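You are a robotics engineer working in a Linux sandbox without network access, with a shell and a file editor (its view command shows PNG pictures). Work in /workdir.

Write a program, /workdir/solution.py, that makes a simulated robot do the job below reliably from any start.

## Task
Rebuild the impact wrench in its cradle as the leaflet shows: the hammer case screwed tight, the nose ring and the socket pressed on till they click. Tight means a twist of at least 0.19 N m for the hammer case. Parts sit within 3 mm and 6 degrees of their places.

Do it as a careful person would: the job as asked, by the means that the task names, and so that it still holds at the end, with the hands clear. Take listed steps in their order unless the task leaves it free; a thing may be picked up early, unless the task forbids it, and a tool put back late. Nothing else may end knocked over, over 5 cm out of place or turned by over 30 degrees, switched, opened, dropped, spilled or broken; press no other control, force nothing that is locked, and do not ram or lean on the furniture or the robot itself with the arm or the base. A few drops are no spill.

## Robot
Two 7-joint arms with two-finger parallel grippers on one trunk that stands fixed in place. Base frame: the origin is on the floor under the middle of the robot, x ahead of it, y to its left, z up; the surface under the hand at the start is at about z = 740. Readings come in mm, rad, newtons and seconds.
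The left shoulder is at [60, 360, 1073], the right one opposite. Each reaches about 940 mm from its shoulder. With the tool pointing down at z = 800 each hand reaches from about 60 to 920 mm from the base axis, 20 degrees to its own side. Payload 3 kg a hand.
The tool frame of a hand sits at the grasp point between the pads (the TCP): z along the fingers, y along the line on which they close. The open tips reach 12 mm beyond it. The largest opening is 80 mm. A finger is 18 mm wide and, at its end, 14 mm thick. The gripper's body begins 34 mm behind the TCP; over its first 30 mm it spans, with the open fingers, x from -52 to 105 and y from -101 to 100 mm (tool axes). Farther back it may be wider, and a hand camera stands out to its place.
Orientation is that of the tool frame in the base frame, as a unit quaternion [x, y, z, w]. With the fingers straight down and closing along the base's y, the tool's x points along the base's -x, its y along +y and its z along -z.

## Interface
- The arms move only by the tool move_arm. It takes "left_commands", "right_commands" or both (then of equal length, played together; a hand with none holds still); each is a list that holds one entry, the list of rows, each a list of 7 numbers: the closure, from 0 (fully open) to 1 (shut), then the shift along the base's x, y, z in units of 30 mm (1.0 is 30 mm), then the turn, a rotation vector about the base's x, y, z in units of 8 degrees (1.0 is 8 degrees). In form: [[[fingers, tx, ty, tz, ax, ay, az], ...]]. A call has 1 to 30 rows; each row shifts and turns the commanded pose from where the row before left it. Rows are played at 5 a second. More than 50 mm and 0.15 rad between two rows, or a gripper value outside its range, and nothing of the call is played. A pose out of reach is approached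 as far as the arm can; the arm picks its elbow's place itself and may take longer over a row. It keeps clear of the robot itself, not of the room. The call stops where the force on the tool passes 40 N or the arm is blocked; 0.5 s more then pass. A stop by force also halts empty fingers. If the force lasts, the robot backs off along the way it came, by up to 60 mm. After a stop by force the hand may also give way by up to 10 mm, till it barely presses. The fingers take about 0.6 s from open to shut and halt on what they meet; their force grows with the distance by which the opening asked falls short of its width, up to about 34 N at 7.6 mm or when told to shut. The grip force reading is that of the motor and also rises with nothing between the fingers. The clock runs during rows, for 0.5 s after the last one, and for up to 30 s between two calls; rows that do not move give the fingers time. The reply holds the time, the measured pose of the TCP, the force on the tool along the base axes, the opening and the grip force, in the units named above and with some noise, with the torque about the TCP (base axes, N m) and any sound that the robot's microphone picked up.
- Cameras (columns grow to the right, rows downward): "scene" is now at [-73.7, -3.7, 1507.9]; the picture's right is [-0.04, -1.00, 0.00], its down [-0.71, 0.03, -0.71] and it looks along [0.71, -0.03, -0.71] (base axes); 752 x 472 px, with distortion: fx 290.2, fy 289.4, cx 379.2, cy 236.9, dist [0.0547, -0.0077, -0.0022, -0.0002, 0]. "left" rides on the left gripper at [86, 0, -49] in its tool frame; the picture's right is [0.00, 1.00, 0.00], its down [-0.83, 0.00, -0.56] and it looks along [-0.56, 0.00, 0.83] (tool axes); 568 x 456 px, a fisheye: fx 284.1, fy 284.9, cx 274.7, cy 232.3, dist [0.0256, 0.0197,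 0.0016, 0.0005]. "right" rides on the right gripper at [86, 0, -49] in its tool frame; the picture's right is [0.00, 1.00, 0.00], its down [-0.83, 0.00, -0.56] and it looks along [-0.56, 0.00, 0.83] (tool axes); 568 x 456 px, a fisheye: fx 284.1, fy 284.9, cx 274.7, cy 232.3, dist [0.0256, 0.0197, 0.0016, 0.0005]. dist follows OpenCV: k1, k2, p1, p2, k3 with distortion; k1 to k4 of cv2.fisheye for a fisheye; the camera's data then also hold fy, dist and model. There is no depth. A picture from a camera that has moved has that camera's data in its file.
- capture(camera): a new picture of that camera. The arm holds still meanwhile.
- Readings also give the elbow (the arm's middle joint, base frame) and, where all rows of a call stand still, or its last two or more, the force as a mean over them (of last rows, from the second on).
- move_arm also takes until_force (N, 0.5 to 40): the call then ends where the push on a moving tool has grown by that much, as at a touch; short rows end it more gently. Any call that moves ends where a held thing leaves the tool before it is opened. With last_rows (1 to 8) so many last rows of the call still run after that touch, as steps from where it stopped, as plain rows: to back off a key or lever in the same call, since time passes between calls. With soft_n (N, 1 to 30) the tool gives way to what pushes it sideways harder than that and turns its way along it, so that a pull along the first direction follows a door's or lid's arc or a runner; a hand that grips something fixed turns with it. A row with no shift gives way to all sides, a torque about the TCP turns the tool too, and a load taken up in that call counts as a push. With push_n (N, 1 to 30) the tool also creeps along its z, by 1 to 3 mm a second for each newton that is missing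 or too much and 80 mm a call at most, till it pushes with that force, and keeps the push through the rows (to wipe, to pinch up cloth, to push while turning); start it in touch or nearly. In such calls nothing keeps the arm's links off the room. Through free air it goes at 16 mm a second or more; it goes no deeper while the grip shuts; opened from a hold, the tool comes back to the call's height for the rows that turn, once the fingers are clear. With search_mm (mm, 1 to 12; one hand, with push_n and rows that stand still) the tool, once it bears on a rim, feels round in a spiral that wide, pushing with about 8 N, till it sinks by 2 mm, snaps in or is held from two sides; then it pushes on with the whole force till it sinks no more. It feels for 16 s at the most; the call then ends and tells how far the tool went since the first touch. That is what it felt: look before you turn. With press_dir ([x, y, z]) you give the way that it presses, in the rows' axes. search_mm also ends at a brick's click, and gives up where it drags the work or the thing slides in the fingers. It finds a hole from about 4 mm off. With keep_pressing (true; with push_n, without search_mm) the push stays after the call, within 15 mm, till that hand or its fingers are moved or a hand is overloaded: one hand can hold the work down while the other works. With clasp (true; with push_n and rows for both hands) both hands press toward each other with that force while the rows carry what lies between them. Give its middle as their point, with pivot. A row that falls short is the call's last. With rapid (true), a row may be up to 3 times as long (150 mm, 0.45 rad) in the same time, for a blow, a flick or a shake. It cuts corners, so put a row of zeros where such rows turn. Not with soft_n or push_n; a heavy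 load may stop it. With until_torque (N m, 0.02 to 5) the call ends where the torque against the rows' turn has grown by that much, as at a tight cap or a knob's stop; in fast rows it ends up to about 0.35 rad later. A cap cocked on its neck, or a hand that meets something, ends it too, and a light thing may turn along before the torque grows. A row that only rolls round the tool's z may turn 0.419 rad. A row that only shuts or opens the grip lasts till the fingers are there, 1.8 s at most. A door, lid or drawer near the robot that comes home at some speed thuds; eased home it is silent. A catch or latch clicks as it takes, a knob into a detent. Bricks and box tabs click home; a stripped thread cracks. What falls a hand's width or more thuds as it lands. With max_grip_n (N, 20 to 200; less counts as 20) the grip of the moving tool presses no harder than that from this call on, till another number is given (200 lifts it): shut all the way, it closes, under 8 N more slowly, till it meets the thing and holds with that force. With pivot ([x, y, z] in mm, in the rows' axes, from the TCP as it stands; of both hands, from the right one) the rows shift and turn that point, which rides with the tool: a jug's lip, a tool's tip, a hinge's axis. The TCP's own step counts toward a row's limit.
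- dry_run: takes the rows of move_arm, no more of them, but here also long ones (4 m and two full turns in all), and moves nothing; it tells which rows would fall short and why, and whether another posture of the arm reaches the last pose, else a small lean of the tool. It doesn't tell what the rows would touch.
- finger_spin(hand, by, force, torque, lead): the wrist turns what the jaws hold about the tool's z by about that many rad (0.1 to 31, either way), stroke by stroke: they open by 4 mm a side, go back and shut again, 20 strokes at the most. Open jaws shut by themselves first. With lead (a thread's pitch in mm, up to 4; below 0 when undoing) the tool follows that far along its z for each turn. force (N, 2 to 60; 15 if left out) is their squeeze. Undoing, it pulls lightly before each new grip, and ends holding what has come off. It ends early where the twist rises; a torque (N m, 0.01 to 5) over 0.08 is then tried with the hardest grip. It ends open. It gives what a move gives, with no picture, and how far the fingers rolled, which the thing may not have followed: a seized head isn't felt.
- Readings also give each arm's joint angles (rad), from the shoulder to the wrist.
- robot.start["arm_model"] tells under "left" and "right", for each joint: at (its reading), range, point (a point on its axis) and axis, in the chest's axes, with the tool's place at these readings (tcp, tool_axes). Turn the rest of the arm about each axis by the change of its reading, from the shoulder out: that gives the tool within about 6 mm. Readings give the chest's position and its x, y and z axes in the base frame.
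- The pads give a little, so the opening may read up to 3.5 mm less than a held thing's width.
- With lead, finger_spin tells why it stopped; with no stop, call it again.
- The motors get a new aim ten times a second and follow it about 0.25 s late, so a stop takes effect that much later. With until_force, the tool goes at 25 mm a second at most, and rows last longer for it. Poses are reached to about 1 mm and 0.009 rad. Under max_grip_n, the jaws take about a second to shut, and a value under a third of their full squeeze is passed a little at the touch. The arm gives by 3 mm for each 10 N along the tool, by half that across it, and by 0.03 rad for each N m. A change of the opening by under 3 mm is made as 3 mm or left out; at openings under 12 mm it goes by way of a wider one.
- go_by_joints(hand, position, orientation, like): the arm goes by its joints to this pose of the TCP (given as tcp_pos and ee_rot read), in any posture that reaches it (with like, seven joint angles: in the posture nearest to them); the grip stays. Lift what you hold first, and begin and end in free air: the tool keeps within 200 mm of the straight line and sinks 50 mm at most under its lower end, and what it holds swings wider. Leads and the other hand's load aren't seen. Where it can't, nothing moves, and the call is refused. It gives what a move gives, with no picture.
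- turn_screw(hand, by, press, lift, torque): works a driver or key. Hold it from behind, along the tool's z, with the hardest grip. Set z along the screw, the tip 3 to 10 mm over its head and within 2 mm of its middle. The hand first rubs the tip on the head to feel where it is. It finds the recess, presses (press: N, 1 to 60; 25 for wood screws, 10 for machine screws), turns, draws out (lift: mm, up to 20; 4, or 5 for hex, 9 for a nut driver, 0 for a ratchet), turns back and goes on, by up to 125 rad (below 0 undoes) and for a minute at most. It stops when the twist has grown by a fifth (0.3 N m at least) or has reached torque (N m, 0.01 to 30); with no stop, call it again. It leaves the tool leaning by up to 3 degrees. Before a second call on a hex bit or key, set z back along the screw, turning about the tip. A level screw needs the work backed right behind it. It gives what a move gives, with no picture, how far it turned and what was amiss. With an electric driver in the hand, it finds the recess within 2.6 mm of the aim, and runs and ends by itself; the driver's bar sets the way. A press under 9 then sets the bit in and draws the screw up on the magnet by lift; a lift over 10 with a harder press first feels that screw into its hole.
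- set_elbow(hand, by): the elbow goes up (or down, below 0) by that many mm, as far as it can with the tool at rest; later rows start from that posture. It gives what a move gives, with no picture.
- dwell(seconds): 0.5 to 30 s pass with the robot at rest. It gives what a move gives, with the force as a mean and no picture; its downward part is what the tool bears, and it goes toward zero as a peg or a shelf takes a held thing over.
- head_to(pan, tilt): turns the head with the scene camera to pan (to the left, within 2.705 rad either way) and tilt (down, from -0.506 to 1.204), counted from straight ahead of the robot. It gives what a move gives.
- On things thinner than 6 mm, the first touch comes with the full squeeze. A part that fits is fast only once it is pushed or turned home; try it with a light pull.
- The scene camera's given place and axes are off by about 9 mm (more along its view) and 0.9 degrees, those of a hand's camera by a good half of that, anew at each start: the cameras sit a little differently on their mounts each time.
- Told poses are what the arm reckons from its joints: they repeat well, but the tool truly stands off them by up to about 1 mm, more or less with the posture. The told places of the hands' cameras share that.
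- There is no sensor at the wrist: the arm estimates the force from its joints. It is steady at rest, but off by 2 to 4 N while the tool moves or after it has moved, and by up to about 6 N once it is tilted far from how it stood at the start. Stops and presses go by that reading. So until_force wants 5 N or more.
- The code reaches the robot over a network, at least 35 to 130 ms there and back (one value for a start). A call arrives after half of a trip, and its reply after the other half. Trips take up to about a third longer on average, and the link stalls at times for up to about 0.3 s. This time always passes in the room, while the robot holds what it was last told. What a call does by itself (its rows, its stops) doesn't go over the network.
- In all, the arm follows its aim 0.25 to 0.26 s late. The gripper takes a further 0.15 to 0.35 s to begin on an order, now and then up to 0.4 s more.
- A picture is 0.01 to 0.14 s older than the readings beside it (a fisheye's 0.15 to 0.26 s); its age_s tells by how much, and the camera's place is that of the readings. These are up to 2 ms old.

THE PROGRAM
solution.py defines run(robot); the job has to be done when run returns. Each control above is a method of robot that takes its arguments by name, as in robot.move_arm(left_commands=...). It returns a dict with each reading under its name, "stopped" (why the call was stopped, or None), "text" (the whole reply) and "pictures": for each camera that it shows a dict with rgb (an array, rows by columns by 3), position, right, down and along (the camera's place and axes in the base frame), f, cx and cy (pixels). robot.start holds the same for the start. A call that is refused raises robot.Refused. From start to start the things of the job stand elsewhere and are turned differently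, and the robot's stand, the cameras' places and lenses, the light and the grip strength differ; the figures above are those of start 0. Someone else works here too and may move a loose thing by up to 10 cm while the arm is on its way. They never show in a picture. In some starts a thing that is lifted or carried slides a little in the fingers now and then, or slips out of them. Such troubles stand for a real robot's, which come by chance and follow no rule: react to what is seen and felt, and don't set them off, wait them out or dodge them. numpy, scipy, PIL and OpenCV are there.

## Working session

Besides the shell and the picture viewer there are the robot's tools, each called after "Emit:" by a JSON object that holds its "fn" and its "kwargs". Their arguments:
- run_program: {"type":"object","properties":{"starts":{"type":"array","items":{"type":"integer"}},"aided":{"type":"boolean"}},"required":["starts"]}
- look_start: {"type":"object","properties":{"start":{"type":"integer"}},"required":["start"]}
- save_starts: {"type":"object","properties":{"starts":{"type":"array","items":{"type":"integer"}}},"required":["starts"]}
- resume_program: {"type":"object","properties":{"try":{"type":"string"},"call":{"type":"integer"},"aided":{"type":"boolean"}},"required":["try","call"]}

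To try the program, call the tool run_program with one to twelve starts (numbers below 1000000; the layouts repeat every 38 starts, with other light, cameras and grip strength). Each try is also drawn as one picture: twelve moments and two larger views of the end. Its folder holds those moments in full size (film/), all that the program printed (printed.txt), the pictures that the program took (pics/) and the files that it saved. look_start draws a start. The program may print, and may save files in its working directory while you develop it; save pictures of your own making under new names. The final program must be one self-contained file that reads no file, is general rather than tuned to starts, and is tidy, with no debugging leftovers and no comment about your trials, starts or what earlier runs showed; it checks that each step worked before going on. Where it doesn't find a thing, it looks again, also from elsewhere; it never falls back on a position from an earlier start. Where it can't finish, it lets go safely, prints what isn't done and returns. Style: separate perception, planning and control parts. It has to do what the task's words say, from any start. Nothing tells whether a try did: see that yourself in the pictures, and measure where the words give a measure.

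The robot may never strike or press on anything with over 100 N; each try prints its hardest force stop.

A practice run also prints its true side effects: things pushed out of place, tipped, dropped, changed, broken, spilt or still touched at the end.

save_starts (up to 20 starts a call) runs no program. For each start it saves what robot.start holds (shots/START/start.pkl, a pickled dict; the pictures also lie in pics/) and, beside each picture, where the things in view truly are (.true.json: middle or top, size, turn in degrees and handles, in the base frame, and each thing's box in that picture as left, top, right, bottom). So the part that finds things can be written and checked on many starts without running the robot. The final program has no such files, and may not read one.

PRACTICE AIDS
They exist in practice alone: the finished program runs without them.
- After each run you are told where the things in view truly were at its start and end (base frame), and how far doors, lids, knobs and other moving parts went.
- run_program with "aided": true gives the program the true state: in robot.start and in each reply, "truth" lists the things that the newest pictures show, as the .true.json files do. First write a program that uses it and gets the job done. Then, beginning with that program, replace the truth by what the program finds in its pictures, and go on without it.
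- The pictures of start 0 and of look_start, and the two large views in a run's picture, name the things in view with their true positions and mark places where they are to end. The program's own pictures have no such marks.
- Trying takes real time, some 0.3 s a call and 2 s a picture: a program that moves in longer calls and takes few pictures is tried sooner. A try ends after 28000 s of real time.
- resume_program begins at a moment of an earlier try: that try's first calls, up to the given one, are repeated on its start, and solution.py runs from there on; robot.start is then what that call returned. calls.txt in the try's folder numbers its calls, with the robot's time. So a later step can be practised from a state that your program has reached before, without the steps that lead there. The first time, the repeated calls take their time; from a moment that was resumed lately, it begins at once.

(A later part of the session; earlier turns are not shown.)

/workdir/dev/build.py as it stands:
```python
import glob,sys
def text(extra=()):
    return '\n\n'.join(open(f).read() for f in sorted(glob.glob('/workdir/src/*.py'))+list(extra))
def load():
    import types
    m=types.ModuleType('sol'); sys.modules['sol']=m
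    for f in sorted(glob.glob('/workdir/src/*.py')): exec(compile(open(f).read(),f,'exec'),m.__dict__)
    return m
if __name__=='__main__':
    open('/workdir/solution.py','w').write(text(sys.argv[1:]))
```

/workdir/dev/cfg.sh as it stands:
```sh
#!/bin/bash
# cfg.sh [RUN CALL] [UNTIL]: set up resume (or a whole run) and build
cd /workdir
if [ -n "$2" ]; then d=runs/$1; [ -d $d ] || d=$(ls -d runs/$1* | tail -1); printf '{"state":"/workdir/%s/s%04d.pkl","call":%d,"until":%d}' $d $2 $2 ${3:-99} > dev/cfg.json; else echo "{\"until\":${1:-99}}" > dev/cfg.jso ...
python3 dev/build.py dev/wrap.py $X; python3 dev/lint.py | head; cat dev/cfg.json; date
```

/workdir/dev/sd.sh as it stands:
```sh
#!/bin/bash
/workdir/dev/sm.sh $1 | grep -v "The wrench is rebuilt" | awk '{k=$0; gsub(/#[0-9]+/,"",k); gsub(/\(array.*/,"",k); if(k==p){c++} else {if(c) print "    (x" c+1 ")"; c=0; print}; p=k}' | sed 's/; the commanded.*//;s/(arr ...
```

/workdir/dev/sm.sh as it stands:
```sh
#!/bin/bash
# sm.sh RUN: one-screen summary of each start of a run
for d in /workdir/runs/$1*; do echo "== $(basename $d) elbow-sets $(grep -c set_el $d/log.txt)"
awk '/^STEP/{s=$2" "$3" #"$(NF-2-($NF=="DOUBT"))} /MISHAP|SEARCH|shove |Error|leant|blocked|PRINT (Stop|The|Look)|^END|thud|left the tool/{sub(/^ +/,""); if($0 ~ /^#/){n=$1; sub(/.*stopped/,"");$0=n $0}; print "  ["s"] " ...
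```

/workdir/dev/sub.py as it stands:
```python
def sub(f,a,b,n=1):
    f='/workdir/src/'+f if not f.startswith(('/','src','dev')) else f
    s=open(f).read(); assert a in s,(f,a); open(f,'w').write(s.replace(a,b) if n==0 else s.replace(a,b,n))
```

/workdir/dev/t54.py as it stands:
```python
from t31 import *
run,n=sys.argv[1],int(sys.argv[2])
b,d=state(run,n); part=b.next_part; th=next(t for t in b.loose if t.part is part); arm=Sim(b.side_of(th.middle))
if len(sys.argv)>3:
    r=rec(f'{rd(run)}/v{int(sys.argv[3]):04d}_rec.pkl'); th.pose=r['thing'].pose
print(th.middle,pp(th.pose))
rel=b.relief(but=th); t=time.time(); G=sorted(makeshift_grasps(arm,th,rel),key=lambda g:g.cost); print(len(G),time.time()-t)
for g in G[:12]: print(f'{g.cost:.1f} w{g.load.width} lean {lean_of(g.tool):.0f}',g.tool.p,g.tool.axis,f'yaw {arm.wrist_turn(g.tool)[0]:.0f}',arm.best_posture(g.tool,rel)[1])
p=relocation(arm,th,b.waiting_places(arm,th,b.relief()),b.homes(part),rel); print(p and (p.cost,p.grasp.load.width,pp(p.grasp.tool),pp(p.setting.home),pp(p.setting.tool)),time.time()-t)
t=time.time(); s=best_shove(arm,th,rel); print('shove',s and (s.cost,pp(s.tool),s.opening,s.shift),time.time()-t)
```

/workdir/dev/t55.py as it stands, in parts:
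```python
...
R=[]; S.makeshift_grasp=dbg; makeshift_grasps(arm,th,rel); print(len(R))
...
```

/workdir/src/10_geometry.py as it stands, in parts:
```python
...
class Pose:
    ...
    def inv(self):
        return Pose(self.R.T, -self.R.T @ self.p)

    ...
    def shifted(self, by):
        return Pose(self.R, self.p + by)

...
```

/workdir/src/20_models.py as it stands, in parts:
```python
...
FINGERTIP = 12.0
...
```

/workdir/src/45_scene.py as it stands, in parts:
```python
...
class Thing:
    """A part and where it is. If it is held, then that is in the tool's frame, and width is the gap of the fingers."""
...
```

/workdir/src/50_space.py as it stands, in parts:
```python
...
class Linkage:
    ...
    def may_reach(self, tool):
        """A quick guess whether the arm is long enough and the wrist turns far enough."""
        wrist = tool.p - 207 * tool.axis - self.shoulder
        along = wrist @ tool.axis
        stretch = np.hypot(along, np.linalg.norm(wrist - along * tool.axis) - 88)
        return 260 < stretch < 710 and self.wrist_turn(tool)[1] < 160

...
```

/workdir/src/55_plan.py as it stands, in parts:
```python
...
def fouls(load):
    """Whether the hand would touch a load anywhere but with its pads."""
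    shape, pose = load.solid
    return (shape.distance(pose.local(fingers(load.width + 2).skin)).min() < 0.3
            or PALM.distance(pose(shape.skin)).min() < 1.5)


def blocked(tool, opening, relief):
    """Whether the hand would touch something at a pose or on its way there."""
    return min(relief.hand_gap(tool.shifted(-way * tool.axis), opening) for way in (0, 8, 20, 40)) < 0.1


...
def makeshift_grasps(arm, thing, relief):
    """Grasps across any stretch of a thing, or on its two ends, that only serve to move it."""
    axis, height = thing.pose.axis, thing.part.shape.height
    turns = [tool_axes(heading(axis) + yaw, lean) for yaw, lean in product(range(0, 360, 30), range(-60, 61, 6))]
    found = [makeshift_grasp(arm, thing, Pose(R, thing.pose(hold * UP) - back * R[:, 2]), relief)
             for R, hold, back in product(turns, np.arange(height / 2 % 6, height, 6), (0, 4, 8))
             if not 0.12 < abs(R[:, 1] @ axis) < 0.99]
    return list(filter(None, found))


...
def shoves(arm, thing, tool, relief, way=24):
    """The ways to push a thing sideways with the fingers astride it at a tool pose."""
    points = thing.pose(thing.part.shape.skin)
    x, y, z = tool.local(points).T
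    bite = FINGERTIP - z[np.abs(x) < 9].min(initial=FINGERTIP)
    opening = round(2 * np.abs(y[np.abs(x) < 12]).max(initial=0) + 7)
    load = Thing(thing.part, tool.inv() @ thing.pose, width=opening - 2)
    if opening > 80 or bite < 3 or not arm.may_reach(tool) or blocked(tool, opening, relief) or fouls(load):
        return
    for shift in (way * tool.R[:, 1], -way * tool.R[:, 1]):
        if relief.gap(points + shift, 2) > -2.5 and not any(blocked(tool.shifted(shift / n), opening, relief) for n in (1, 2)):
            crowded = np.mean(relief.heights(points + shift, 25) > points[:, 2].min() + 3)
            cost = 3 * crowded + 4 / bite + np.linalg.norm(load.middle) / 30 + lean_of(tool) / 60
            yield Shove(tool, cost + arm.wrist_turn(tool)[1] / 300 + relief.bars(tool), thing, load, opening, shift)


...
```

```bash
cd /workdir && python3 - <<'E'
import sys; sys.path.insert(0,'dev')
from sub import sub
sub('55_plan.py','range(-60, 61, 6)','range(-60, 61, 5)')
sub('55_plan.py','''    bite = FINGERTIP - z[np.abs(x) < 9].min(initial=FINGERTIP)
    opening = round(2 * np.abs(y[np.abs(x) < 12]).max(initial=0) + 7)
    load = Thing(thing.part, tool.inv() @ thing.pose, width=opening - 2)
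    if opening > 80 or bite < 3 or not arm.may_reach(tool) or blocked(tool, opening, relief) or fouls(load):
        return
''','''    bite, between = FINGERTIP - z[np.abs(x) < 9].min(initial=FINGERTIP), y[np.abs(x) < 12]
    if bite < 3 or np.ptp(between) > 73:
        return
    tool, opening = tool.shifted((between.min() + between.max()) / 2 * tool.R[:, 1]), round(np.ptp(between) + 7)
    load = Thing(thing.part, tool.inv() @ thing.pose, width=opening - 2)
    if not arm.may_reach(tool) or blocked(tool, opening, relief) or fouls(load):
        return
''')
E
cd dev; python3 t54.py 033_start26 70; python3 t54.py 033_start24 455;  python3 t55.py 033_start24 455
```

```text
[881.34 292.27 753.9 ] [849.36 291.37 754.66] t91.4@2 y2.2
3 0.8244528770446777
9.3 w25 lean 15 [885.27 292.37 761.48] [ 0.26  0.01 -0.97] yaw 2 0.0004550575849275585
9.8 w10 lean 20 [896.59 292.71 760.98] [ 0.34  0.01 -0.94] yaw 2 0.029534938954307068
11.7 w10 lean 20 [902.59 292.87 760.84] [ 0.34  0.01 -0.94] yaw 2 inf
(np.float64(12.104177926973797), 25, '[885.27 292.37 761.48] t165.0@2 y1.6', '[766.98 485.17 752.4 ] t90.0@-122 y-121.4', '[748.07 454.84 760.08] t163.6@-122 y-121.9') 2.1583502292633057
shove (np.float64(1.5551334184662082), '[881.06 293.31 757.9 ] t165.0@15 y15.0', 35, array([-6.21, 23.18,  0.  ])) 0.9565901756286621
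[662.86 -55.69 768.04] [644.99 -49.29 768.79] t92.3@-20 y-19.6
0 0.9666738510131836
None 2.1717257499694824
shove (np.float64(2.5752742399810873), '[662.87 -58.89 767.66] t150.0@90 y90.0', 52, array([-24.,   0.,   0.])) 1.706421136856079
904
39 [662.2  -57.89 771.31] [ 0.19  0.54 -0.82] [0.28 0.77 0.57] 6.6 -4.0
39 [662.74 -55.64 768.04] [ 0.19  0.54 -0.82] [0.28 0.77 0.57] -9.5 -7.3
39 [661.37 -60.62 774.16] [ 0.22  0.61 -0.77] [0.26 0.72 0.64] 9.5 -11.4
39 [662.1  -58.15 771.1 ] [ 0.22  0.61 -0.77] [0.26 0.72 0.64] 6.4 -14.5
39 [662.76 -55.65 768.04] [ 0.22  0.61 -0.77] [0.26 0.72 0.64] -8.3 -17.6
39 [661.19 -61.1  773.69] [ 0.24  0.67 -0.71] [0.24 0.67 0.71] 9.1 -21.9
39 [662.75 -55.65 768.04] [ 0.24  0.67 -0.71] [0.24 0.67 0.71] -7.0 -27.6
39 [661.   -61.53 773.18] [ 0.26  0.72 -0.64] [0.22 0.61 0.77] 8.9 -32.2
39 [661.93 -58.61 770.61] [ 0.26  0.72 -0.64] [0.22 0.61 0.77] 6.3 -34.7
39 [662.75 -55.65 768.04] [ 0.26  0.72 -0.64] [0.22 0.61 0.77] -8.4 -37.3
39 [660.83 -61.92 772.62] [ 0.28  0.77 -0.57] [0.19 0.54 0.82] 8.7 -42.0
39 [661.84 -58.8  770.33] [ 0.28  0.77 -0.57] [0.19 0.54 0.82] 6.4 -44.3
39 [661.79 -59.55 774.96] [ 0.17  0.47 -0.87] [0.29 0.82 0.5 ] 10.4 -44.4
39 [662.8  -55.66 768.04] [ 0.28  0.77 -0.57] [0.19 0.54 0.82] -7.3 -46.6
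```

```bash
cd /workdir && dev/cfg.sh 033_start24 455 | grep -v attr
```

```text
{"state":"/workdir/runs/033_start24/s0455.pkl","call":455,"until":99}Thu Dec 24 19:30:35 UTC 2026
```

Emit:
{"fn": "resume_program", "kwargs": {"try": "033_start24", "call": 455}}

```text
start 24: the program ran to its end; ended at 1290 s after 65 calls; force stops 0; side effects: none; picture: runs/034_start24/film.png
truly, at the start (base frame, mm): copper wound stator middle [836.0, 377.0, 761.0], turned -61.0 degrees; magnet rotor middle [766.0, 170.0, 781.0], turned -2.0 degrees; bearing plate middle [566.0, 254.0, 752.0], turned -137.0 degrees; planet carrier middle [618.0, 154.0, 757.0], turned 78.0 degrees; brass planet gear middle [775.0, 335.0, 758.0], turned -90.0 degrees; brass planet gear middle [785.0, 295.0, 758.0], turned -90.0 degrees; brass planet gear middle [775.0, 257.0, 758.0], turned -90.0 degrees; ring gear middle [698.0, 156.0, 754.0], turned -121.0 degrees; cam shaft middle [840.0, 301.0, 770.0], turned -177.0 degrees; brass spring seat middle [630.0, -200.0, 761.0], turned -90.0 degrees; blue spring middle [699.0, -169.0, 760.0], turned -51.0 degrees; impact hammer middle [650.0, -433.0, 755.0], turned -165.0 degrees; winged anvil middle [586.0, -126.0, 749.0], turned -37.0 degrees; white thrust washer middle [697.0, -262.0, 758.0], turned -90.0 degrees; hammer case middle [886.0, -148.0, 769.0], turned 24.0 degrees; rubber nose ring middle [772.0, -287.0, 754.0], turned 98.0 degrees
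truly, at the end (base frame, mm): hammer case middle [666.0, 0.0, 852.0], turned 86.0 degrees; rubber nose ring middle [666.0, 0.0, 894.0], turned 108.0 degrees; black nut socket middle [666.0, 1.0, 920.0], turned -1.0 degrees; hammer parts board middle [700.0, -265.0, 751.0], turned -90.0 degrees; motor parts board middle [700.0, 265.0, 751.0], turned -90.0 degrees; stripped wrench body middle [734.0, 0.0, 805.0], turned -90.0 degrees; service cradle middle [740.0, 0.0, 767.0], turned -90.0 degrees; wrench leaflet middle [1041.0, 23.0, 873.0], turned -97.0 degrees
The wrench is rebuilt.
```

```bash
cd /workdir && cut -c1-170 runs/034_start24/log.txt | grep -v "reg \|groove" | head -50; dev/cfg.sh 033_start26 70 3 | grep -v attr
```

```text
STEP 16 socket call 455 t=497s cpu=1
   #456 move_a r15  [665.4  -0.1 983.3] F[ 0.1 -1.   1.5] w79.8 E-197,1291 q0.3,1.1  
   #458 move_a r22  [665.3  -0.2 983. ] F[0.2 0.2 1.5] w79.8 E-228,1295 q0.1,1.1  
  drive anvil [666.91   0.73 872.4 ] t0.5@-179 y83.3 s0.47
   #460 move_a r26  [629.2 -72.1 833.4] F[1.5 1.4 0.4] w79.8 E-225,1291 q1.0,-0.1  
   #462 move_a r22  [663.1 -54.5 886.1] F[-0.7 -1.1 -0.2] w79.8 E-204,1282 q0.3,0.9  
  rec socket [644.66 -49.83 769.07] t91.9@-19 y-20.2 s0.55
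  plan None
  shove (array([663.99, -61.27, 772.13]), 53, array([-23.18,  -6.21,   0.  ]))
   #464 move_a r12  [670.6 -85.4 815.7] F[-1.  -1.6  1.7] w52.9 E-266,1254 q0.8,0.8  
  reach_f socket [644.81 -48.85 769.07] t91.9@-19 y-20.2 s0.49
   #466 move_a r15 {'until_force': 8} [664.6 -60.6 771.8] F[ 0.  -1.3  1.5] w52.9 E-254,1226 q0.8,0.8  
   #467 move_a r16 {'until_force': 10} [641.4 -66.7 772. ] F[ 2.7 -0.9 -0.3] w52.9 E-258,1242 q0.8,0.7  
   #468 move_a r3  [642.2 -65.8 771.9] F[ 0.8 -1.6 -0.3] w52.9 E-258,1241 q0.8,0.7  
   #469 move_a r9  [649.4 -90.1 815.2] F[-0.1 -0.9 -0.5] w52.9 E-272,1267 q0.8,0.8  
STEP 16 socket call 469 t=524s cpu=8
   #470 move_a r18  [666.3  -0.7 982.3] F[-0.9 -0.3  0.9] w79.8 E-201,1290 q0.2,1.1  
   #472 move_a r22  [666.3  -0.  983.1] F[-0.7 -0.8  1.1] w79.8 E-232,1296 q0.0,1.1  
  drive anvil [666.13   0.39 872.34] t0.5@180 y91.9 s0.47
   #474 move_a r26  [610.1 -78.1 834.5] F[ 0.   0.4 -0.1] w79.8 E-242,1299 q0.9,-0.2  
   #476 move_a r22  [643.4 -60.9 887.4] F[ 0.5 -0.7  0.9] w79.8 E-211,1296 q0.3,0.8  
  rec socket [662.69 -69.52 768.15] t90.2@162 y162.5 s0.53
  plan None
  plan None
  plan None
  plan None
  plan cost 9.9 grasp [644.1  -65.23 771.71] lean 25 yaw 72 home [564.09 -12.7  753.4 ] t90.0@-97 y-97.4 fall 0.0
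  plan cost 10.6 grasp [560.73 -40.84 757.46] lean 30 yaw 83 home [665.75   0.39 901.9 ] t0.0@0 y1.9 fall 0.0
   #478 move_a r11  [637.8 -85.5 817. ] F[0.6 0.2 1.5] w47.9 E-251,1288 q0.9,0.4  
  reach_f socket [625.91 -57.73 768.03] t89.8@-18 y-18.6 s0.44
   #480 move_a r15 {'until_force': 8} [644.3 -65.2 771.8] F[ 0.7 -0.8  2.3] w47.9 E-238,1254 q1.0,0.4  
   #481 move_a r4  [644.3 -65.2 771.8] F[ 0.9 -0.7  2.3] w37.8 E-238,1254 q1.0,0.4  
   #482 move_a r18  [560.8 -32.  777.6] F[0.  0.1 0.3] w37.8 E-87,1229 q1.0,0.1  
   #483 move_a r17 {'until_force': 5} [560.3 -32.3 757.6] F[0.  0.4 2.4] w37.8 E-84,1217 q1.0,0.1 stopped in row 16 (right hand): touch 
   #484 move_a r4  [560.3 -32.3 757.7] F[-0.2  0.4  2.2] w43.7 E-84,1217 q1.0,0.1  
   #485 move_a r9  [540.  -29.6 802.7] F[-1.2  0.1 -0.3] w43.7 E-93,1250 q0.9,0.2  
STEP 16 socket call 485 t=553s cpu=13
   #486 move_a r15  [665.3  -0.1 982.4] F[-0.5 -0.3  0.5] w79.8 E-167,1279 q0.5,1.1  
   #488 move_a r22  [665.5   0.  982.1] F[-0.5  0.1  1.8] w79.8 E-207,1292 q0.2,1.1  
  drive anvil [666.81   0.6  872.54] t0.5@-167 y84.6 s0.50
   #490 move_a r27  [561.5 -32.1 828.2] F[-0.3 -0.8  2.3] w79.8 E-139,1280 q0.7,0.7  
   #492 move_a r22  [561.1 -32.1 845.8] F[-2.1 -0.8  2.3] w79.8 E-193,1309 q0.3,0.7  
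  rec socket [563.97 -13.46 754.73] t90.7@-97 y-97.6 s0.63
  plan cost 11.1 grasp [560.45 -41.94 758.95] lean 31 yaw 83 home [666.44   0.51 901.9 ] t0.0@0 y-5.4 fall 0.0
   #494 move_a r24  [555.9 -68.  802.3] F[-0.6  0.3  1.2] w39.8 E-230,1307 q1.3,0.5  
  reach_f socket [563.63 -13.2  754.73] t90.7@-97 y-97.6 s0.53
   #496 move_a r15 {'until_force': 8} [559.1 -42.1 759.2] F[ 0.9 -0.7  1.7] w39.8 E-206,1273 q1.4,0.5  
   #497 move_a r4  [559.  -42.1 759.1] F[ 0.7 -1.1  1.8] w27.4 E-206,1274 q1.4,0.5  
   #498 move_a r15  [ 605.1  -23.9 1017. ] F[ 0.2 -0.8 -1.1] w27.4 E-234,1347 q0.3,1.0  
   #499 move_a l10  [ 605.    60.8 1011.8] F[-0.9  2.8  0.7] w79.5 E337,1361 q1.2,0.9  
{"state":"/workdir/runs/033_start26/s0070.pkl","call":70,"until":3}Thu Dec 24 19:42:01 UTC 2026
```

Emit:
{"fn": "resume_program", "kwargs": {"try": "033_start26", "call": 70}}

```text
start 26: the program ran to its end; ended at 355 s after 72 calls; force stops 0; side effects: none; picture: runs/035_start26/film.png
truly, at the start (base frame, mm): copper wound stator middle [572.0, 161.0, 761.0], turned -66.0 degrees; magnet rotor middle [881.0, 292.0, 753.0], turned 91.0 degrees; bearing plate middle [656.0, 381.0, 752.0], turned -62.0 degrees; planet carrier middle [568.0, 371.0, 755.0], turned 120.0 degrees; brass planet gear middle [775.0, 335.0, 758.0], turned -90.0 degrees; brass planet gear middle [785.0, 295.0, 758.0], turned -90.0 degrees; brass planet gear middle [775.0, 257.0, 758.0], turned -90.0 degrees; ring gear middle [840.0, 361.0, 752.0], turned 90.0 degrees; cam shaft middle [842.0, 187.0, 770.0], turned 93.0 degrees; brass spring seat middle [630.0, -200.0, 761.0], turned -90.0 degrees; blue spring middle [741.0, -143.0, 751.0], turned -18.0 degrees; impact hammer middle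 [597.0, -341.0, 764.0], turned -63.0 degrees; winged anvil middle [697.0, -200.0, 770.0], turned -90.0 degrees; white thrust washer middle [697.0, -262.0, 758.0], turned -90.0 degrees; hammer case middle [895.0, -158.0, 769.0], turned 18.0 degrees; rubber nose ring middle [794.0, -290.0, 754.0], turned -66.0 degrees
truly, at the end (base frame, mm): magnet rotor middle [665.0, -1.0, 798.0], turned 108.0 degrees; bearing plate middle [665.0, 0.0, 811.0], turned -25.0 degrees; planet carrier middle [568.0, 371.0, 755.0], turned 120.0 degrees; brass planet gear middle [775.0, 335.0, 758.0], turned -90.0 degrees; brass planet gear middle [785.0, 295.0, 758.0], turned -90.0 degrees; brass planet gear middle [775.0, 257.0, 758.0], turned -90.0 degrees; ring gear middle [647.0, 479.0, 747.0], turned 48.0 degrees; cam shaft middle [842.0, 187.0, 770.0], turned 93.0 degrees; brass spring seat middle [630.0, -200.0, 761.0], turned -90.0 degrees; blue spring middle [741.0, -143.0, 751.0], turned -18.0 degrees; impact hammer middle [597.0, -341.0, 764.0], turned -63.0 degrees; winged anvil middle [697.0, -200.0, 770.0], turned -90.0 degrees; white thrust washer middle [697.0, -262.0, 758.0], turned -90.0 degrees; hammer case middle [895.0, -158.0, 769.0], turned 18.0 degrees; rubber nose ring middle [794.0, -290.0, 754.0], turned -66.0 degrees; black nut socket middle [704.0, -376.0, 761.0], turned -90.0 degrees
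```

```bash
cd /workdir && cut -c1-170 runs/035_start26/log.txt | grep  "STEP\|plan\|MISH\|shove\|rec " | head -40; dev/cfg.sh | grep -v attr
```

```text
STEP 1 rotor call 70 t=57s cpu=0
  rec rotor [849.87 291.24 754.01] t91.2@2 y2.4 s0.38
  plan None
  plan cost 12.1 grasp [885.77 292.39 760.97] lean 15 yaw 2 home [766.97 485.18 752.4 ] t90.0@-122 y-121.4 fall 0.0
  plan cost 11.2 grasp [733.54 431.49 756.29] lean 30 yaw -122 home [664.06   0.01 767.21] t0.0@0 y-59.8 fall 0.0
  MISHAP the fingers do not hold the rotor
STEP 1 rotor call 80 t=75s cpu=4
  MISHAP the left hand did not get to where it was sent
STEP 1 rotor call 104 t=105s cpu=11
  rec rotor [763.21 474.41 754.32] t91.8@-125 y-125.3 s0.48
  plan cost 11.3 grasp [726.54 422.69 756.34] lean 32 yaw -125 home [664.06   0.01 767.21] t0.0@0 y-59.8 fall 0.0
STEP 2 bearing plate call 124 t=132s cpu=15
  rec bearing [656.2  379.5  746.92] t14.3@88 y158.2 s0.58
  plan cost 4.7 grasp [656.33 383.45 762.43] lean 14 yaw -62 home [664.01  -0.3  804.21] t0.0@0 y-164.8 fall 7.1
STEP 3 planet carrier call 142 t=159s cpu=20
{"until":99}
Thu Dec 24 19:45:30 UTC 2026
```

Emit:
{"fn": "run_program", "kwargs": {"starts": [26,29,31,32,33,34,35,36,37]}}

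```text
start 26: the program ran to its end; ended at 1146 s after 440 calls; force stops 0; side effects: none; picture: runs/036_start26/film.png
truly, at the start (base frame, mm): copper wound stator middle [572.0, 161.0, 761.0], turned -66.0 degrees; magnet rotor middle [881.0, 292.0, 753.0], turned 91.0 degrees; bearing plate middle [656.0, 381.0, 752.0], turned -62.0 degrees; planet carrier middle [568.0, 371.0, 755.0], turned 120.0 degrees; brass planet gear middle [775.0, 335.0, 758.0], turned -90.0 degrees; brass planet gear middle [785.0, 295.0, 758.0], turned -90.0 degrees; brass planet gear middle [775.0, 257.0, 758.0], turned -90.0 degrees; ring gear middle [840.0, 361.0, 752.0], turned 90.0 degrees; cam shaft middle [842.0, 187.0, 770.0], turned 93.0 degrees; brass spring seat middle [630.0, -200.0, 761.0], turned -90.0 degrees; blue spring middle [741.0, -143.0, 751.0], turned -18.0 degrees; impact hammer middle [597.0, -341.0, 764.0], turned -63.0 degrees; winged anvil middle [697.0, -200.0, 770.0], turned -90.0 degrees; white thrust washer middle [697.0, -262.0, 758.0], turned -90.0 degrees; hammer case middle [895.0, -158.0, 769.0], turned 18.0 degrees; rubber nose ring middle [794.0, -290.0, 754.0], turned -66.0 degrees
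truly, at the end (base frame, mm): hammer case middle [665.0, 0.0, 852.0], turned 64.0 degrees; rubber nose ring middle [665.0, 0.0, 894.0], turned -55.0 degrees; black nut socket middle [666.0, 0.0, 920.0], turned -178.0 degrees; hammer parts board middle [700.0, -265.0, 751.0], turned -90.0 degrees; motor parts board middle [700.0, 265.0, 751.0], turned -90.0 degrees; stripped wrench body middle [734.0, 0.0, 805.0], turned -90.0 degrees; service cradle middle [740.0, 0.0, 767.0], turned -90.0 degrees; wrench leaflet middle [1020.0, 42.0, 873.0], turned -88.0 degrees
The wrench is rebuilt.

start 29: the program ran to its end; ended at 907 s after 378 calls; force stops 0; side effects: none; picture: runs/036_start29/film.png
truly, at the start (base frame, mm): copper wound stator middle [595.0, 314.0, 765.0], turned 93.0 degrees; magnet rotor middle [558.0, 150.0, 772.0], turned -13.0 degrees; bearing plate middle [676.0, 229.0, 755.0], turned -12.0 degrees; planet carrier middle [561.0, 224.0, 756.0], turned 29.0 degrees; brass planet gear middle [772.0, 329.0, 758.0], turned -92.0 degrees; brass planet gear middle [781.0, 289.0, 758.0], turned -92.0 degrees; brass planet gear middle [769.0, 251.0, 758.0], turned -92.0 degrees; ring gear middle [772.0, 194.0, 756.0], turned -92.0 degrees; cam shaft middle [645.0, 388.0, 765.0], turned 20.0 degrees; brass spring seat middle [630.0, -200.0, 761.0], turned -90.0 degrees; blue spring middle [799.0, -145.0, 755.0], turned -161.0 degrees; impact hammer middle [618.0, -319.0, 764.0], turned 56.0 degrees; winged anvil middle [546.0, -191.0, 749.0], turned 82.0 degrees; white thrust washer middle [697.0, -262.0, 758.0], turned -90.0 degrees; hammer case middle [775.0, -215.0, 796.0], turned -90.0 degrees; rubber nose ring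 middle [775.0, -310.0, 754.0], turned -90.0 degrees
truly, at the end (base frame, mm): magnet rotor middle [665.0, 0.0, 798.0], turned 16.0 degrees; bearing plate middle [665.0, 0.0, 811.0], turned 38.0 degrees; planet carrier middle [665.0, -1.0, 826.0], turned 27.0 degrees; brass planet gear middle [773.0, 329.0, 758.0], turned -92.0 degrees; brass planet gear middle [676.0, -2.0, 826.0], turned -36.0 degrees; brass planet gear middle [569.0, -59.0, 744.0], turned -159.0 degrees; ring gear middle [772.0, 194.0, 756.0], turned -92.0 degrees; cam shaft middle [645.0, 388.0, 765.0], turned 20.0 degrees; brass spring seat middle [630.0, -200.0, 761.0], turned -90.0 degrees; blue spring middle [799.0, -145.0, 755.0], turned -161.0 degrees; impact hammer middle [618.0, -319.0, 764.0], turned 56.0 degrees; winged anvil middle [546.0, -191.0, 749.0], turned 82.0 degrees; white thrust washer middle [697.0, -262.0, 758.0], turned -90.0 degrees; hammer case middle [775.0, -215.0, 796.0], turned -90.0 degrees; rubber nose ring middle [775.0, -310.0, 754.0], turned -90.0 degrees; black nut socket middle [798.0, -400.0, 754.0], turned 71.0 degrees
Stopping: the planet gear could not be built in. Not built in: planet gear, planet gear, planet gear, ring gear, cam shaft, spring seat, spring, hamme

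start 31: the program ran to its end; ended at 1134 s after 463 calls; force stops 0; side effects: none; picture: runs/036_start31/film.png
truly, at the start (base frame, mm): copper wound stator middle [675.0, 149.0, 762.0], turned 100.0 degrees; magnet rotor middle [669.0, 224.0, 781.0], turned 105.0 degrees; bearing plate middle [564.0, 278.0, 746.0], turned 49.0 degrees; planet carrier middle [683.0, 296.0, 758.0], turned 109.0 degrees; brass planet gear middle [809.0, 330.0, 758.0], turned -92.0 degrees; brass planet gear middle [818.0, 289.0, 758.0], turned -92.0 degrees; brass planet gear middle [806.0, 252.0, 758.0], turned -92.0 degrees; ring gear middle [843.0, 381.0, 752.0], turned -71.0 degrees; cam shaft middle [585.0, 152.0, 765.0], turned -108.0 degrees; brass spring seat middle [636.0, -188.0, 761.0], turned -93.0 degrees; blue spring middle [832.0, -381.0, 751.0], turned 73.0 degrees; impact hammer middle [593.0, -344.0, 764.0], turned 116.0 degrees; winged anvil middle [703.0, -191.0, 770.0], turned -93.0 degrees; white thrust washer middle [700.0, -253.0, 758.0], turned -93.0 degrees; hammer case middle [779.0, -168.0, 778.0], turned -102.0 degrees; rubber nose ring middle [785.0, -296.0, 754.0], turned 128.0 degrees
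truly, at the end (base frame, mm): hammer case middle [666.0, 0.0, 852.0], turned -115.0 degrees; rubber nose ring middle [666.0, 0.0, 894.0], turned 138.0 degrees; black nut socket middle [666.0, 0.0, 920.0], turned -93.0 degrees; hammer parts board middle [703.0, -256.0, 751.0], turned -93.0 degrees; motor parts board middle [731.0, 263.0, 751.0], turned -92.0 degrees; stripped wrench body middle [734.0, 1.0, 805.0], turned -90.0 degrees; service cradle middle [740.0, 0.0, 767.0], turned -90.0 degrees; wrench leaflet middle [1021.0, -8.0, 873.0], turned -90.0 degrees
The wrench is rebuilt.

start 32: the program ran to its end; ended at 1461 s after 603 calls; force stops 0; side effects: none; picture: runs/036_start32/film.png
truly, at the start (base frame, mm): copper wound stator middle [604.0, 288.0, 765.0], turned 175.0 degrees; magnet rotor middle [540.0, 235.0, 752.0], turned -91.0 degrees; bearing plate middle [645.0, 213.0, 755.0], turned 87.0 degrees; planet carrier middle [832.0, 309.0, 756.0], turned 178.0 degrees; brass planet gear middle [775.0, 335.0, 758.0], turned -90.0 degrees; brass planet gear middle [785.0, 295.0, 758.0], turned -90.0 degrees; brass planet gear middle [775.0, 257.0, 758.0], turned -90.0 degrees; ring gear middle [677.0, 391.0, 751.0], turned 2.0 degrees; cam shaft middle [579.0, 147.0, 771.0], turned 5.0 degrees; brass spring seat middle [630.0, -200.0, 761.0], turned -90.0 degrees; blue spring middle [651.0, -141.0, 751.0], turned 125.0 degrees; impact hammer middle [563.0, -320.0, 761.0], turned 109.0 degrees; winged anvil middle [762.0, -219.0, 770.0], turned -84.0 degrees; white thrust washer middle [697.0, -262.0, 758.0], turned -90.0 degrees; hammer case middle [839.0, -205.0, 776.0], turned 8.0 degrees; rubber nose ring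 middle [793.0, -310.0, 754.0], turned -62.0 degrees
truly, at the end (base frame, mm): hammer case middle [666.0, 0.0, 852.0], turned 104.0 degrees; rubber nose ring middle [666.0, 0.0, 894.0], turned -60.0 degrees; black nut socket middle [666.0, 0.0, 920.0], turned -92.0 degrees; hammer parts board middle [700.0, -265.0, 751.0], turned -90.0 degrees; motor parts board middle [700.0, 265.0, 751.0], turned -90.0 degrees; stripped wrench body middle [734.0, 0.0, 805.0], turned -90.0 degrees; service cradle middle [740.0, 0.0, 767.0], turned -90.0 degrees; wrench leaflet middle [1025.0, -46.0, 873.0], turned -86.0 degrees
The wrench is rebuilt.

start 33: the program ran to its end; ended at 608 s after 251 calls; force stops 0; side effects: none; picture: runs/036_start33/film.png
truly, at the start (base frame, mm): copper wound stator middle [631.0, 354.0, 765.0], turned -156.0 degrees; magnet rotor middle [870.0, 264.0, 752.0], turned 87.0 degrees; bearing plate middle [709.0, 142.0, 751.0], turned 87.0 degrees; planet carrier middle [605.0, 168.0, 758.0], turned 50.0 degrees; brass planet gear middle [775.0, 335.0, 758.0], turned -90.0 degrees; brass planet gear middle [785.0, 295.0, 758.0], turned -90.0 degrees; brass planet gear middle [775.0, 257.0, 758.0], turned -90.0 degrees; ring gear middle [821.0, 182.0, 756.0], turned -8.0 degrees; cam shaft middle [720.0, 297.0, 774.0], turned -123.0 degrees; brass spring seat middle [630.0, -200.0, 761.0], turned -90.0 degrees; blue spring middle [592.0, -253.0, 760.0], turned 165.0 degrees; impact hammer middle [599.0, -346.0, 764.0], turned -29.0 degrees; winged anvil middle [789.0, -199.0, 770.0], turned -89.0 degrees; white thrust washer middle [697.0, -262.0, 758.0], turned -90.0 degrees; hammer case middle [705.0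, -105.0, 769.0], turned 90.0 degrees; rubber nose ring middle [775.0, -290.0, 754.0], turned 32.0 degrees
truly, at the end (base frame, mm): copper wound stator middle [664.0, 1.0, 789.0], turned -141.0 degrees; magnet rotor middle [870.0, 264.0, 752.0], turned 87.0 degrees; bearing plate middle [709.0, 142.0, 751.0], turned 87.0 degrees; planet carrier middle [605.0, 168.0, 758.0], turned 50.0 degrees; brass planet gear middle [775.0, 335.0, 758.0], turned -90.0 degrees; brass planet gear middle [785.0, 295.0, 758.0], turned -90.0 degrees; brass planet gear middle [775.0, 257.0, 758.0], turned -90.0 degrees; ring gear middle [821.0, 182.0, 756.0], turned -8.0 degrees; cam shaft middle [720.0, 297.0, 774.0], turned -123.0 degrees; brass spring seat middle [630.0, -200.0, 761.0], turned -90.0 degrees; blue spring middle [592.0, -253.0, 760.0], turned 165.0 degrees; impact hammer middle [599.0, -346.0, 764.0], turned -29.0 degrees; winged anvil middle [789.0, -199.0, 770.0], turned -89.0 degrees; white thrust washer middle [697.0, -262.0, 758.0], turned -90.0 degrees; hammer case middle [705.0, -105.0, 769.0], turned 90.0 degrees; rubber nose ring middle [775.0, -290.0, 754.0], turned 32.0 degrees
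Stopping: the rotor is not to be found. Not built in: rotor, bearing plate, planet carrier, planet gear, planet gear, planet gear, ring gear, cam shaf

start 34: the program ran to its end; ended at 1035 s after 408 calls; force stops 0; side effects: none; picture: runs/036_start34/film.png
truly, at the start (base frame, mm): copper wound stator middle [775.0, 140.0, 765.0], turned -89.0 degrees; magnet rotor middle [617.0, 130.0, 762.0], turned 173.0 degrees; bearing plate middle [840.0, 337.0, 746.0], turned 128.0 degrees; planet carrier middle [695.0, 262.0, 766.0], turned -85.0 degrees; brass planet gear middle [764.0, 278.0, 758.0], turned -85.0 degrees; brass planet gear middle [777.0, 239.0, 758.0], turned -85.0 degrees; brass planet gear middle [771.0, 200.0, 758.0], turned -85.0 degrees; ring gear middle [832.0, 223.0, 752.0], turned 77.0 degrees; cam shaft middle [651.0, 326.0, 769.0], turned 50.0 degrees; brass spring seat middle [636.0, -252.0, 761.0], turned -87.0 degrees; blue spring middle [593.0, -333.0, 760.0], turned 55.0 degrees; impact hammer middle [584.0, -432.0, 760.0], turned -32.0 degrees; winged anvil middle [688.0, -173.0, 749.0], turned 19.0 degrees; white thrust washer middle [706.0, -310.0, 758.0], turned -87.0 degrees; hammer case middle [792.0, -226.0, 778.0], turned -113.0 degrees; rubber nose ring middle [787.0, -353.0, 754.0], turned -87.0 degrees
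truly, at the end (base frame, mm): hammer case middle [666.0, -50.0, 852.0], turned -174.0 degrees; rubber nose ring middle [666.0, -50.0, 894.0], turned -80.0 degrees; black nut socket middle [666.0, -50.0, 920.0], turned -91.0 degrees; motor parts board middle [695.0, 202.0, 751.0], turned -85.0 degrees; hammer parts board middle [710.0, -313.0, 751.0], turned -87.0 degrees; stripped wrench body middle [734.0, -49.0, 805.0], turned -90.0 degrees; service cradle middle [740.0, -50.0, 767.0], turned -90.0 degrees; wrench leaflet middle [1024.0, -20.0, 873.0], turned -99.0 degrees
The wrench is rebuilt.

start 35: the program ran to its end; ended at 1002 s after 389 calls; force stops 0; side effects: none; picture: runs/036_start35/film.png
truly, at the start (base frame, mm): copper wound stator middle [795.0, 153.0, 762.0], turned -114.0 degrees; magnet rotor middle [768.0, 354.0, 761.0], turned -69.0 degrees; bearing plate middle [664.0, 308.0, 755.0], turned -133.0 degrees; planet carrier middle [704.0, 388.0, 754.0], turned -79.0 degrees; brass planet gear middle [786.0, 337.0, 758.0], turned -88.0 degrees; brass planet gear middle [796.0, 298.0, 758.0], turned -88.0 degrees; brass planet gear middle [788.0, 259.0, 758.0], turned -88.0 degrees; ring gear middle [776.0, 387.0, 752.0], turned 5.0 degrees; cam shaft middle [694.0, 240.0, 774.0], turned 86.0 degrees; brass spring seat middle [630.0, -200.0, 761.0], turned -90.0 degrees; blue spring middle [561.0, -281.0, 755.0], turned -139.0 degrees; impact hammer middle [608.0, -433.0, 755.0], turned -88.0 degrees; winged anvil middle [556.0, -142.0, 761.0], turned 105.0 degrees; white thrust washer middle [697.0, -262.0, 758.0], turned -90.0 degrees; hammer case middle [795.0, -193.0, 778.0], turned 124.0 degrees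; rubber nose ring middle [761.0, -292.0, 754.0], turned 7.0 degrees
truly, at the end (base frame, mm): hammer case middle [666.0, 0.0, 852.0], turned -125.0 degrees; rubber nose ring middle [666.0, 0.0, 894.0], turned 12.0 degrees; black nut socket middle [666.0, 0.0, 920.0], turned -91.0 degrees; hammer parts board middle [700.0, -265.0, 751.0], turned -90.0 degrees; motor parts board middle [712.0, 264.0, 751.0], turned -88.0 degrees; stripped wrench body middle [734.0, 0.0, 805.0], turned -90.0 degrees; service cradle middle [740.0, 0.0, 767.0], turned -90.0 degrees; wrench leaflet middle [1029.0, 32.0, 873.0], turned -92.0 degrees
The wrench is rebuilt.

start 36: the program ran to its end; ended at 1178 s after 481 calls; force stops 0; side effects: none; picture: runs/036_start36/film.png
truly, at the start (base frame, mm): copper wound stator middle [836.0, 257.0, 761.0], turned 20.0 degrees; magnet rotor middle [863.0, 139.0, 753.0], turned 86.0 degrees; bearing plate middle [721.0, 248.0, 755.0], turned 125.0 degrees; planet carrier middle [587.0, 50.0, 755.0], turned 30.0 degrees; brass planet gear middle [776.0, 220.0, 758.0], turned -95.0 degrees; brass planet gear middle [783.0, 179.0, 758.0], turned -95.0 degrees; brass planet gear middle [769.0, 142.0, 758.0], turned -95.0 degrees; ring gear middle [576.0, 206.0, 756.0], turned 176.0 degrees; cam shaft middle [716.0, 122.0, 778.0], turned 101.0 degrees; brass spring seat middle [630.0, -300.0, 761.0], turned -90.0 degrees; blue spring middle [684.0, -307.0, 760.0], turned 148.0 degrees; impact hammer middle [604.0, -440.0, 764.0], turned 157.0 degrees; winged anvil middle [596.0, -241.0, 761.0], turned -100.0 degrees; white thrust washer middle [697.0, -362.0, 758.0], turned -90.0 degrees; hammer case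 middle [830.0, -214.0, 769.0], turned 65.0 degrees; rubber nose ring middle [775.0, -410.0, 754.0], turned -90.0 degrees
truly, at the end (base frame, mm): hammer case middle [666.0, -100.0, 852.0], turned 19.0 degrees; rubber nose ring middle [666.0, -100.0, 894.0], turned -78.0 degrees; black nut socket middle [666.0, -100.0, 920.0], turned -95.0 degrees; motor parts board middle [696.0, 156.0, 751.0], turned -95.0 degrees; hammer parts board middle [700.0, -365.0, 751.0], turned -90.0 degrees; stripped wrench body middle [734.0, -100.0, 805.0], turned -90.0 degrees; service cradle middle [740.0, -100.0, 767.0], turned -90.0 degrees; wrench leaflet middle [1031.0, -209.0, 873.0], turned -78.0 degrees
The wrench is rebuilt.

start 37: the program ran to its end; ended at 1030 s after 394 calls; force stops 0; side effects: none; picture: runs/036_start37/film.png
truly, at the start (base frame, mm): copper wound stator middle [647.0, 188.0, 765.0], turned -5.0 degrees; magnet rotor middle [569.0, 45.0, 772.0], turned -76.0 degrees; bearing plate middle [565.0, 154.0, 752.0], turned 156.0 degrees; planet carrier middle [724.0, 56.0, 757.0], turned 164.0 degrees; brass planet gear middle [775.0, 235.0, 758.0], turned -90.0 degrees; brass planet gear middle [785.0, 195.0, 758.0], turned -90.0 degrees; brass planet gear middle [775.0, 157.0, 758.0], turned -90.0 degrees; ring gear middle [828.0, 92.0, 755.0], turned -51.0 degrees; cam shaft middle [563.0, 112.0, 771.0], turned 128.0 degrees; brass spring seat middle [630.0, -300.0, 761.0], turned -90.0 degrees; blue spring middle [695.0, -316.0, 760.0], turned -22.0 degrees; impact hammer middle [568.0, -484.0, 759.0], turned 136.0 degrees; winged anvil middle [693.0, -239.0, 766.0], turned -34.0 degrees; white thrust washer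 middle [697.0, -362.0, 758.0], turned -90.0 degrees; hammer case middle [807.0, -273.0, 778.0], turned 44.0 degrees; rubber nose ring middle [562.0, -386.0, 751.0], turned 61.0 degrees
truly, at the end (base frame, mm): hammer case middle [666.0, -100.0, 852.0], turned -126.0 degrees; rubber nose ring middle [666.0, -100.0, 894.0], turned 110.0 degrees; black nut socket middle [667.0, -100.0, 920.0], turned -97.0 degrees; hammer parts board middle [700.0, -365.0, 751.0], turned -90.0 degrees; motor parts board middle [701.0, 165.0, 751.0], turned -90.0 degrees; stripped wrench body middle [734.0, -99.0, 805.0], turned -90.0 degrees; service cradle middle [740.0, -100.0, 767.0], turned -90.0 degrees; wrench leaflet middle [1025.0, -2.0, 873.0], turned -86.0 degrees
The wrench is rebuilt.
```

```bash
cd /workdir && dev/sd.sh 036; grep -n "STEP\|MISH\|seated\|  off\|  rec \|held\|slid\|found\|verify" runs/036_start29/log.txt | cut -c1-150 | sed -n 18,110p
```

```text
== 036_start26 elbow-sets 0
  [3 planet #103] MISHAP the fingers met something on their way to the planet carrier
  [16 socket #398] END call 440 t=1047s cpu=153
== 036_start29 elbow-sets 0
  [4 planet #100] MISHAP the planet gear does not sit right
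  [4 planet #128] MISHAP the robot refused a call (it found no way there; nothing moved)
  [4 planet #128] MISHAP the planet gear does not sit right
  [4 planet #154] MISHAP the right hand did not get to where it was sent
  [4 planet #163] SEARCH left []
  [4 planet #187] shove None
    (x2)
  [4 planet #187] MISHAP the planet gear cannot be taken as it lies
  [4 planet #200] shove None
    (x2)
  [4 planet #200] MISHAP the planet gear cannot be taken as it lies
  [4 planet #213] shove None
    (x2)
  [4 planet #213] MISHAP the planet gear cannot be taken as it lies
  [4 planet #226] shove None
    (x2)
  [4 planet #226] MISHAP the planet gear cannot be taken as it lies
  [4 planet #239] shove None
    (x2)
  [4 planet #239] MISHAP the planet gear cannot be taken as it lies
  [4 planet #252] shove None
    (x2)
  [4 planet #252] MISHAP the planet gear cannot be taken as it lies
  [4 planet #266] shove None
    (x2)
  [4 planet #266] MISHAP the planet gear cannot be taken as it lies
  [4 planet #278] shove None
    (x2)
  [4 planet #278] MISHAP the planet gear cannot be taken as it lies
  [4 planet #290] shove None
    (x2)
  [4 planet #290] MISHAP the planet gear cannot be taken as it lies
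  [4 planet #302] shove None
    (x2)
  [4 planet #302] MISHAP the planet gear cannot be taken as it lies
  [4 planet #314] MISHAP the planet gear does not go into its place
  [4 planet #368] shove None
  [4 planet #368] MISHAP the planet gear cannot be taken as it lies
  [4 planet #368] PRINT Stopping: the planet gear could not be built in. Not built in: planet gear, planet gear, planet gear, ri
  [4 planet #368] END call 377 t=946s cpu=217
== 036_start31 elbow-sets 0
  [6 planet #136] #145 in row 13 (left hand): the held thing left the tool
  [6 planet #136] MISHAP the fingers do not hold the planet gear
  [6 planet #146] SEARCH left ['planet gear']
  [12 anvil #277] MISHAP the anvil is not seen in the fingers
  [12 anvil #288] MISHAP the fingers do not hold the anvil
  [12 anvil #290] MISHAP the right hand did not get to where it was sent
  [12 anvil #295] SEARCH right ['anvil']
  [12 anvil #319] SEARCH right []
  [16 socket #428] END call 463 t=1081s cpu=165
== 036_start32 elbow-sets 0
  [1 rotor #48] #60 in row 3 (left hand): the held thing left the tool
  [1 rotor #48] MISHAP the fingers do not hold the rotor
  [1 rotor #61] SEARCH left ['rotor']
  [14 hammer #336] SEARCH right ['hammer case']
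  [16 socket #411] #437#437 move_a r4  [663.8  -8.6 946. ] F[ 2.1  1.4 -1.2] w33.2 E-320,1301 q1.3,0.8  {'heard': 'thud'}
  [16 socket #411] MISHAP the socket does not sit right
  [16 socket #467] SEARCH right ['socket']
  [16 socket #491] SEARCH left ['socket']
  [16 socket #520] SEARCH left []
  [16 socket #565] END call 603 t=1265s cpu=208
== 036_start33 elbow-sets 0
  [1 rotor #53] SEARCH left ['rotor']
  [1 rotor #81] SEARCH right ['rotor']
  [1 rotor #117] SEARCH left ['rotor']
  [1 rotor #153] SEARCH right ['rotor']
  [1 rotor #188] SEARCH left ['rotor']
  [1 rotor #221] SEARCH right ['rotor']
  [1 rotor #250] PRINT Stopping: the rotor is not to be found. Not built in: rotor, bearing plate, planet carrier, planet gear,
  [1 rotor #250] END call 251 t=701s cpu=147
== 036_start34 elbow-sets 0
  [16 socket #374] END call 408 t=975s cpu=143
== 036_start35 elbow-sets 0
  [16 socket #357] END call 389 t=1052s cpu=172
== 036_start36 elbow-sets 0
  [1 rotor #58] MISHAP the fingers met something on their way to the rotor
  [4 planet #137] MISHAP the planet gear does not go into its place
  [16 socket #448] END call 481 t=1112s cpu=155
== 036_start37 elbow-sets 0
  [16 socket #358] END call 394 t=1065s cpu=168
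34:STEP 0 stator call 30 t=278s cpu=65
38:  rec stator [594.3  313.66 749.32] t0.0@144 y-0.1 s0.65
47:  held stator [664.18   0.9  832.31] t0.4@137 y15.2 s0.58
48:     slid [ 0.19 -0.02 -1.44] [-0.07 -0.45 -0.04]
56:  seated stator [664.37   0.14 771.73] t0.1@107 y15.1 s0.50
57:     off [-0.07 -0.3  -0.61]
58:STEP 1 rotor call 49 t=329s cpu=73
61:  rec rotor [557.17 150.32 740.28] t0.0@129 y0.0 s0.59
70:  held rotor [664.86   0.41 807.48] t0.5@148 y29.9 s0.57
71:     slid [ 0.05 -0.19  0.24] [ 0.01 -0.38  0.  ]
78:  seated rotor [664.18   0.82 767.01] t0.0@-34 y30.1 s0.61
79:     off [-0.26  0.39 -0.33]
80:STEP 2 bearing plate call 66 t=355s cpu=78
83:  rec bearing [675.85 228.82 749.25] t0.0@-88 y-80.0 s0.50
92:  held bearing [664.87   1.3  846.58] t0.7@-57 y-30.4 s0.58
93:     slid [-0.48  0.1  -0.26] [-0.09  0.43  0.03]
100:  seated bearing [664.51   0.42 804.71] t0.2@-120 y-29.9 s0.56
101:     off [ 0.29 -0.37  0.37]
102:STEP 3 planet carrier call 83 t=388s cpu=83
105:  rec planet  [564.38 223.81 747.83] t24.1@178 y-121.7 s0.66
114:  held planet  [662.49   1.   846.88] t0.1@135 y-119.5 s0.53
115:     slid [ 1.65 -0.   -1.33] [ 0.    0.18 -0.32]
122:  seated planet  [664.55   1.28 816.87] t0.2@166 y-121.3 s0.61
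123:     off [0.33 0.49 0.23]
124:STEP 4 planet gear call 100 t=417s cpu=87
127:  rec planet  [780.87 288.92 754.6 ] t0.0@-17 y-98.1 s0.61
137:  held planet  [676.39  -0.02 850.66] t0.4@152 y-40.0 s0.66
138:     slid [-0.11 -0.01  0.13] [-0.01 -0.47 -0.  ]
146:  seated planet  [676.43   0.2  821.14] t0.0@-114 y-39.9 s0.25
147:     off [-0.15 -0.82  0.01]
152:  seated planet  [676.97   0.85 820.92] t0.0@144 y-39.9 s0.23
153:     off [ 0.39 -0.17 -0.22]
154:  rec planet  [677.45  -4.75 830.71] t116.0@104 y104.6 s0.49
155:  MISHAP the planet gear does not sit right
157:STEP 4 planet gear call 123 t=462s cpu=93 DOUBT
163:  verify_ planet  [664.6    0.05 816.99] t0.3@108 y-120.8 s0.47
164:STEP 4 planet gear call 128 t=470s cpu=95
167:  rec planet  [769.18 251.23 754.83] t0.0@-42 y0.0 s0.60
177:  MISHAP the robot refused a call (it found no way there; nothing moved)
182:  held planet  [677.34  -0.2  853.18] t0.4@169 y-115.0 s0.59
183:     slid [-0.42 -0.01  0.33] [-0.    0.39  0.  ]
191:  seated planet  [676.49   1.02 821.12] t0.0@-109 y-114.9 s0.22
192:     off [-0.1  -0.01 -0.01]
197:  seated planet  [676.44   1.06 821.19] t0.0@-112 y-114.9 s0.05
198:     off [-0.14  0.03  0.06]
199:  rec planet  [677.01  -1.1  831.17] t0.0@-9 y-135.1 s0.63
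200:  MISHAP the planet gear does not sit right
202:STEP 4 planet gear call 154 t=523s cpu=105 DOUBT
204:  MISHAP the right hand did not get to where it was sent
206:STEP 4 planet gear call 155 t=525s cpu=105 DOUBT
216:  verify_ planet  [664.47   0.09 816.72] t0.3@168 y-120.9 s0.37
217:STEP 4 planet gear call 163 t=535s cpu=107
232:STEP 4 planet gear call 187 t=574s cpu=114
236:  rec planet  [676.33  -2.42 830.61] t8.3@87 y90.0 s0.54
241:  rec planet  [675.23  -1.55 831.85] t85.5@31 y30.8 s0.67
243:  MISHAP the planet gear cannot be taken as it lies
245:STEP 4 planet gear call 196 t=601s cpu=121 DOUBT
250:  verify_ planet  [664.8   -0.43 816.6 ] t0.6@146 y-122.0 s0.43
251:STEP 4 planet gear call 200 t=607s cpu=122
254:  rec planet  [676.56  -1.2  830.65] t0.0@-117 y0.0 s0.62
260:  rec planet  [676.42  -0.44 830.31] t89.0@-28 y-28.4 s0.67
262:  MISHAP the planet gear cannot be taken as it lies
264:STEP 4 planet gear call 209 t=630s cpu=130 DOUBT
269:  verify_ planet  [664.47   0.31 816.56] t0.2@163 y-120.4 s0.39
270:STEP 4 planet gear call 213 t=638s cpu=131
274:  rec planet  [676.51  -1.09 830.58] t0.0@48 y179.8 s0.66
279:  rec planet  [675.38  -1.87 832.09] t83.7@34 y33.9 s0.58
281:  MISHAP the planet gear cannot be taken as it lies
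283:STEP 4 planet gear call 222 t=668s cpu=140 DOUBT
288:  verify_ planet  [664.96  -0.47 816.5 ] t0.5@133 y-120.2 s0.45
289:STEP 4 planet gear call 226 t=675s cpu=141
292:  rec planet  [676.52  -1.15 830.57] t0.0@165 y-90.3 s0.62
298:  rec planet  [677.9   -1.23 831.49] t5.8@177 y-135.6 s0.59
300:  MISHAP the planet gear cannot be taken as it lies
302:STEP 4 planet gear call 235 t=697s cpu=149 DOUBT
307:  verify_ planet  [664.36   0.34 816.7 ] t0.3@163 y-119.1 s0.39
308:STEP 4 planet gear call 239 t=704s cpu=150
312:  rec planet  [675.34  -1.29 831.12] t88.0@28 y27.6 s0.68
317:  rec planet  [676.52  -1.15 830.7 ] t0.0@-121 y-135.6 s0.64
319:  MISHAP the planet gear cannot be taken as it lies
321:STEP 4 planet gear call 248 t=727s cpu=158 DOUBT
326:  verify_ planet  [664.85  -0.59 816.71] t0.7@138 y-123.3 s0.48
327:STEP 4 planet gear call 252 t=733s cpu=159
331:  rec planet  [677.04  -0.98 831.51] t0.0@-113 y-45.2 s0.59
337:  rec planet  [676.32  -1.4  830.87] t0.0@-24 y0.0 s0.61
339:  MISHAP the planet gear cannot be taken as it lies
341:STEP 4 planet gear call 262 t=759s cpu=167 DOUBT
346:  verify_ planet  [664.95  -0.41 816.47] t0.4@128 y-121.8 s0.46
347:STEP 4 planet gear call 266 t=765s cpu=168
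350:  rec planet  [676.84  -0.93 830.89] t0.0@-134 y-0.0 s0.68
355:  rec planet  [677.74  -1.45 830.35] t8.8@157 y179.5 s0.57
357:  MISHAP the planet gear cannot be taken as it lies
359:STEP 4 planet gear call 274 t=786s cpu=176 DOUBT
```

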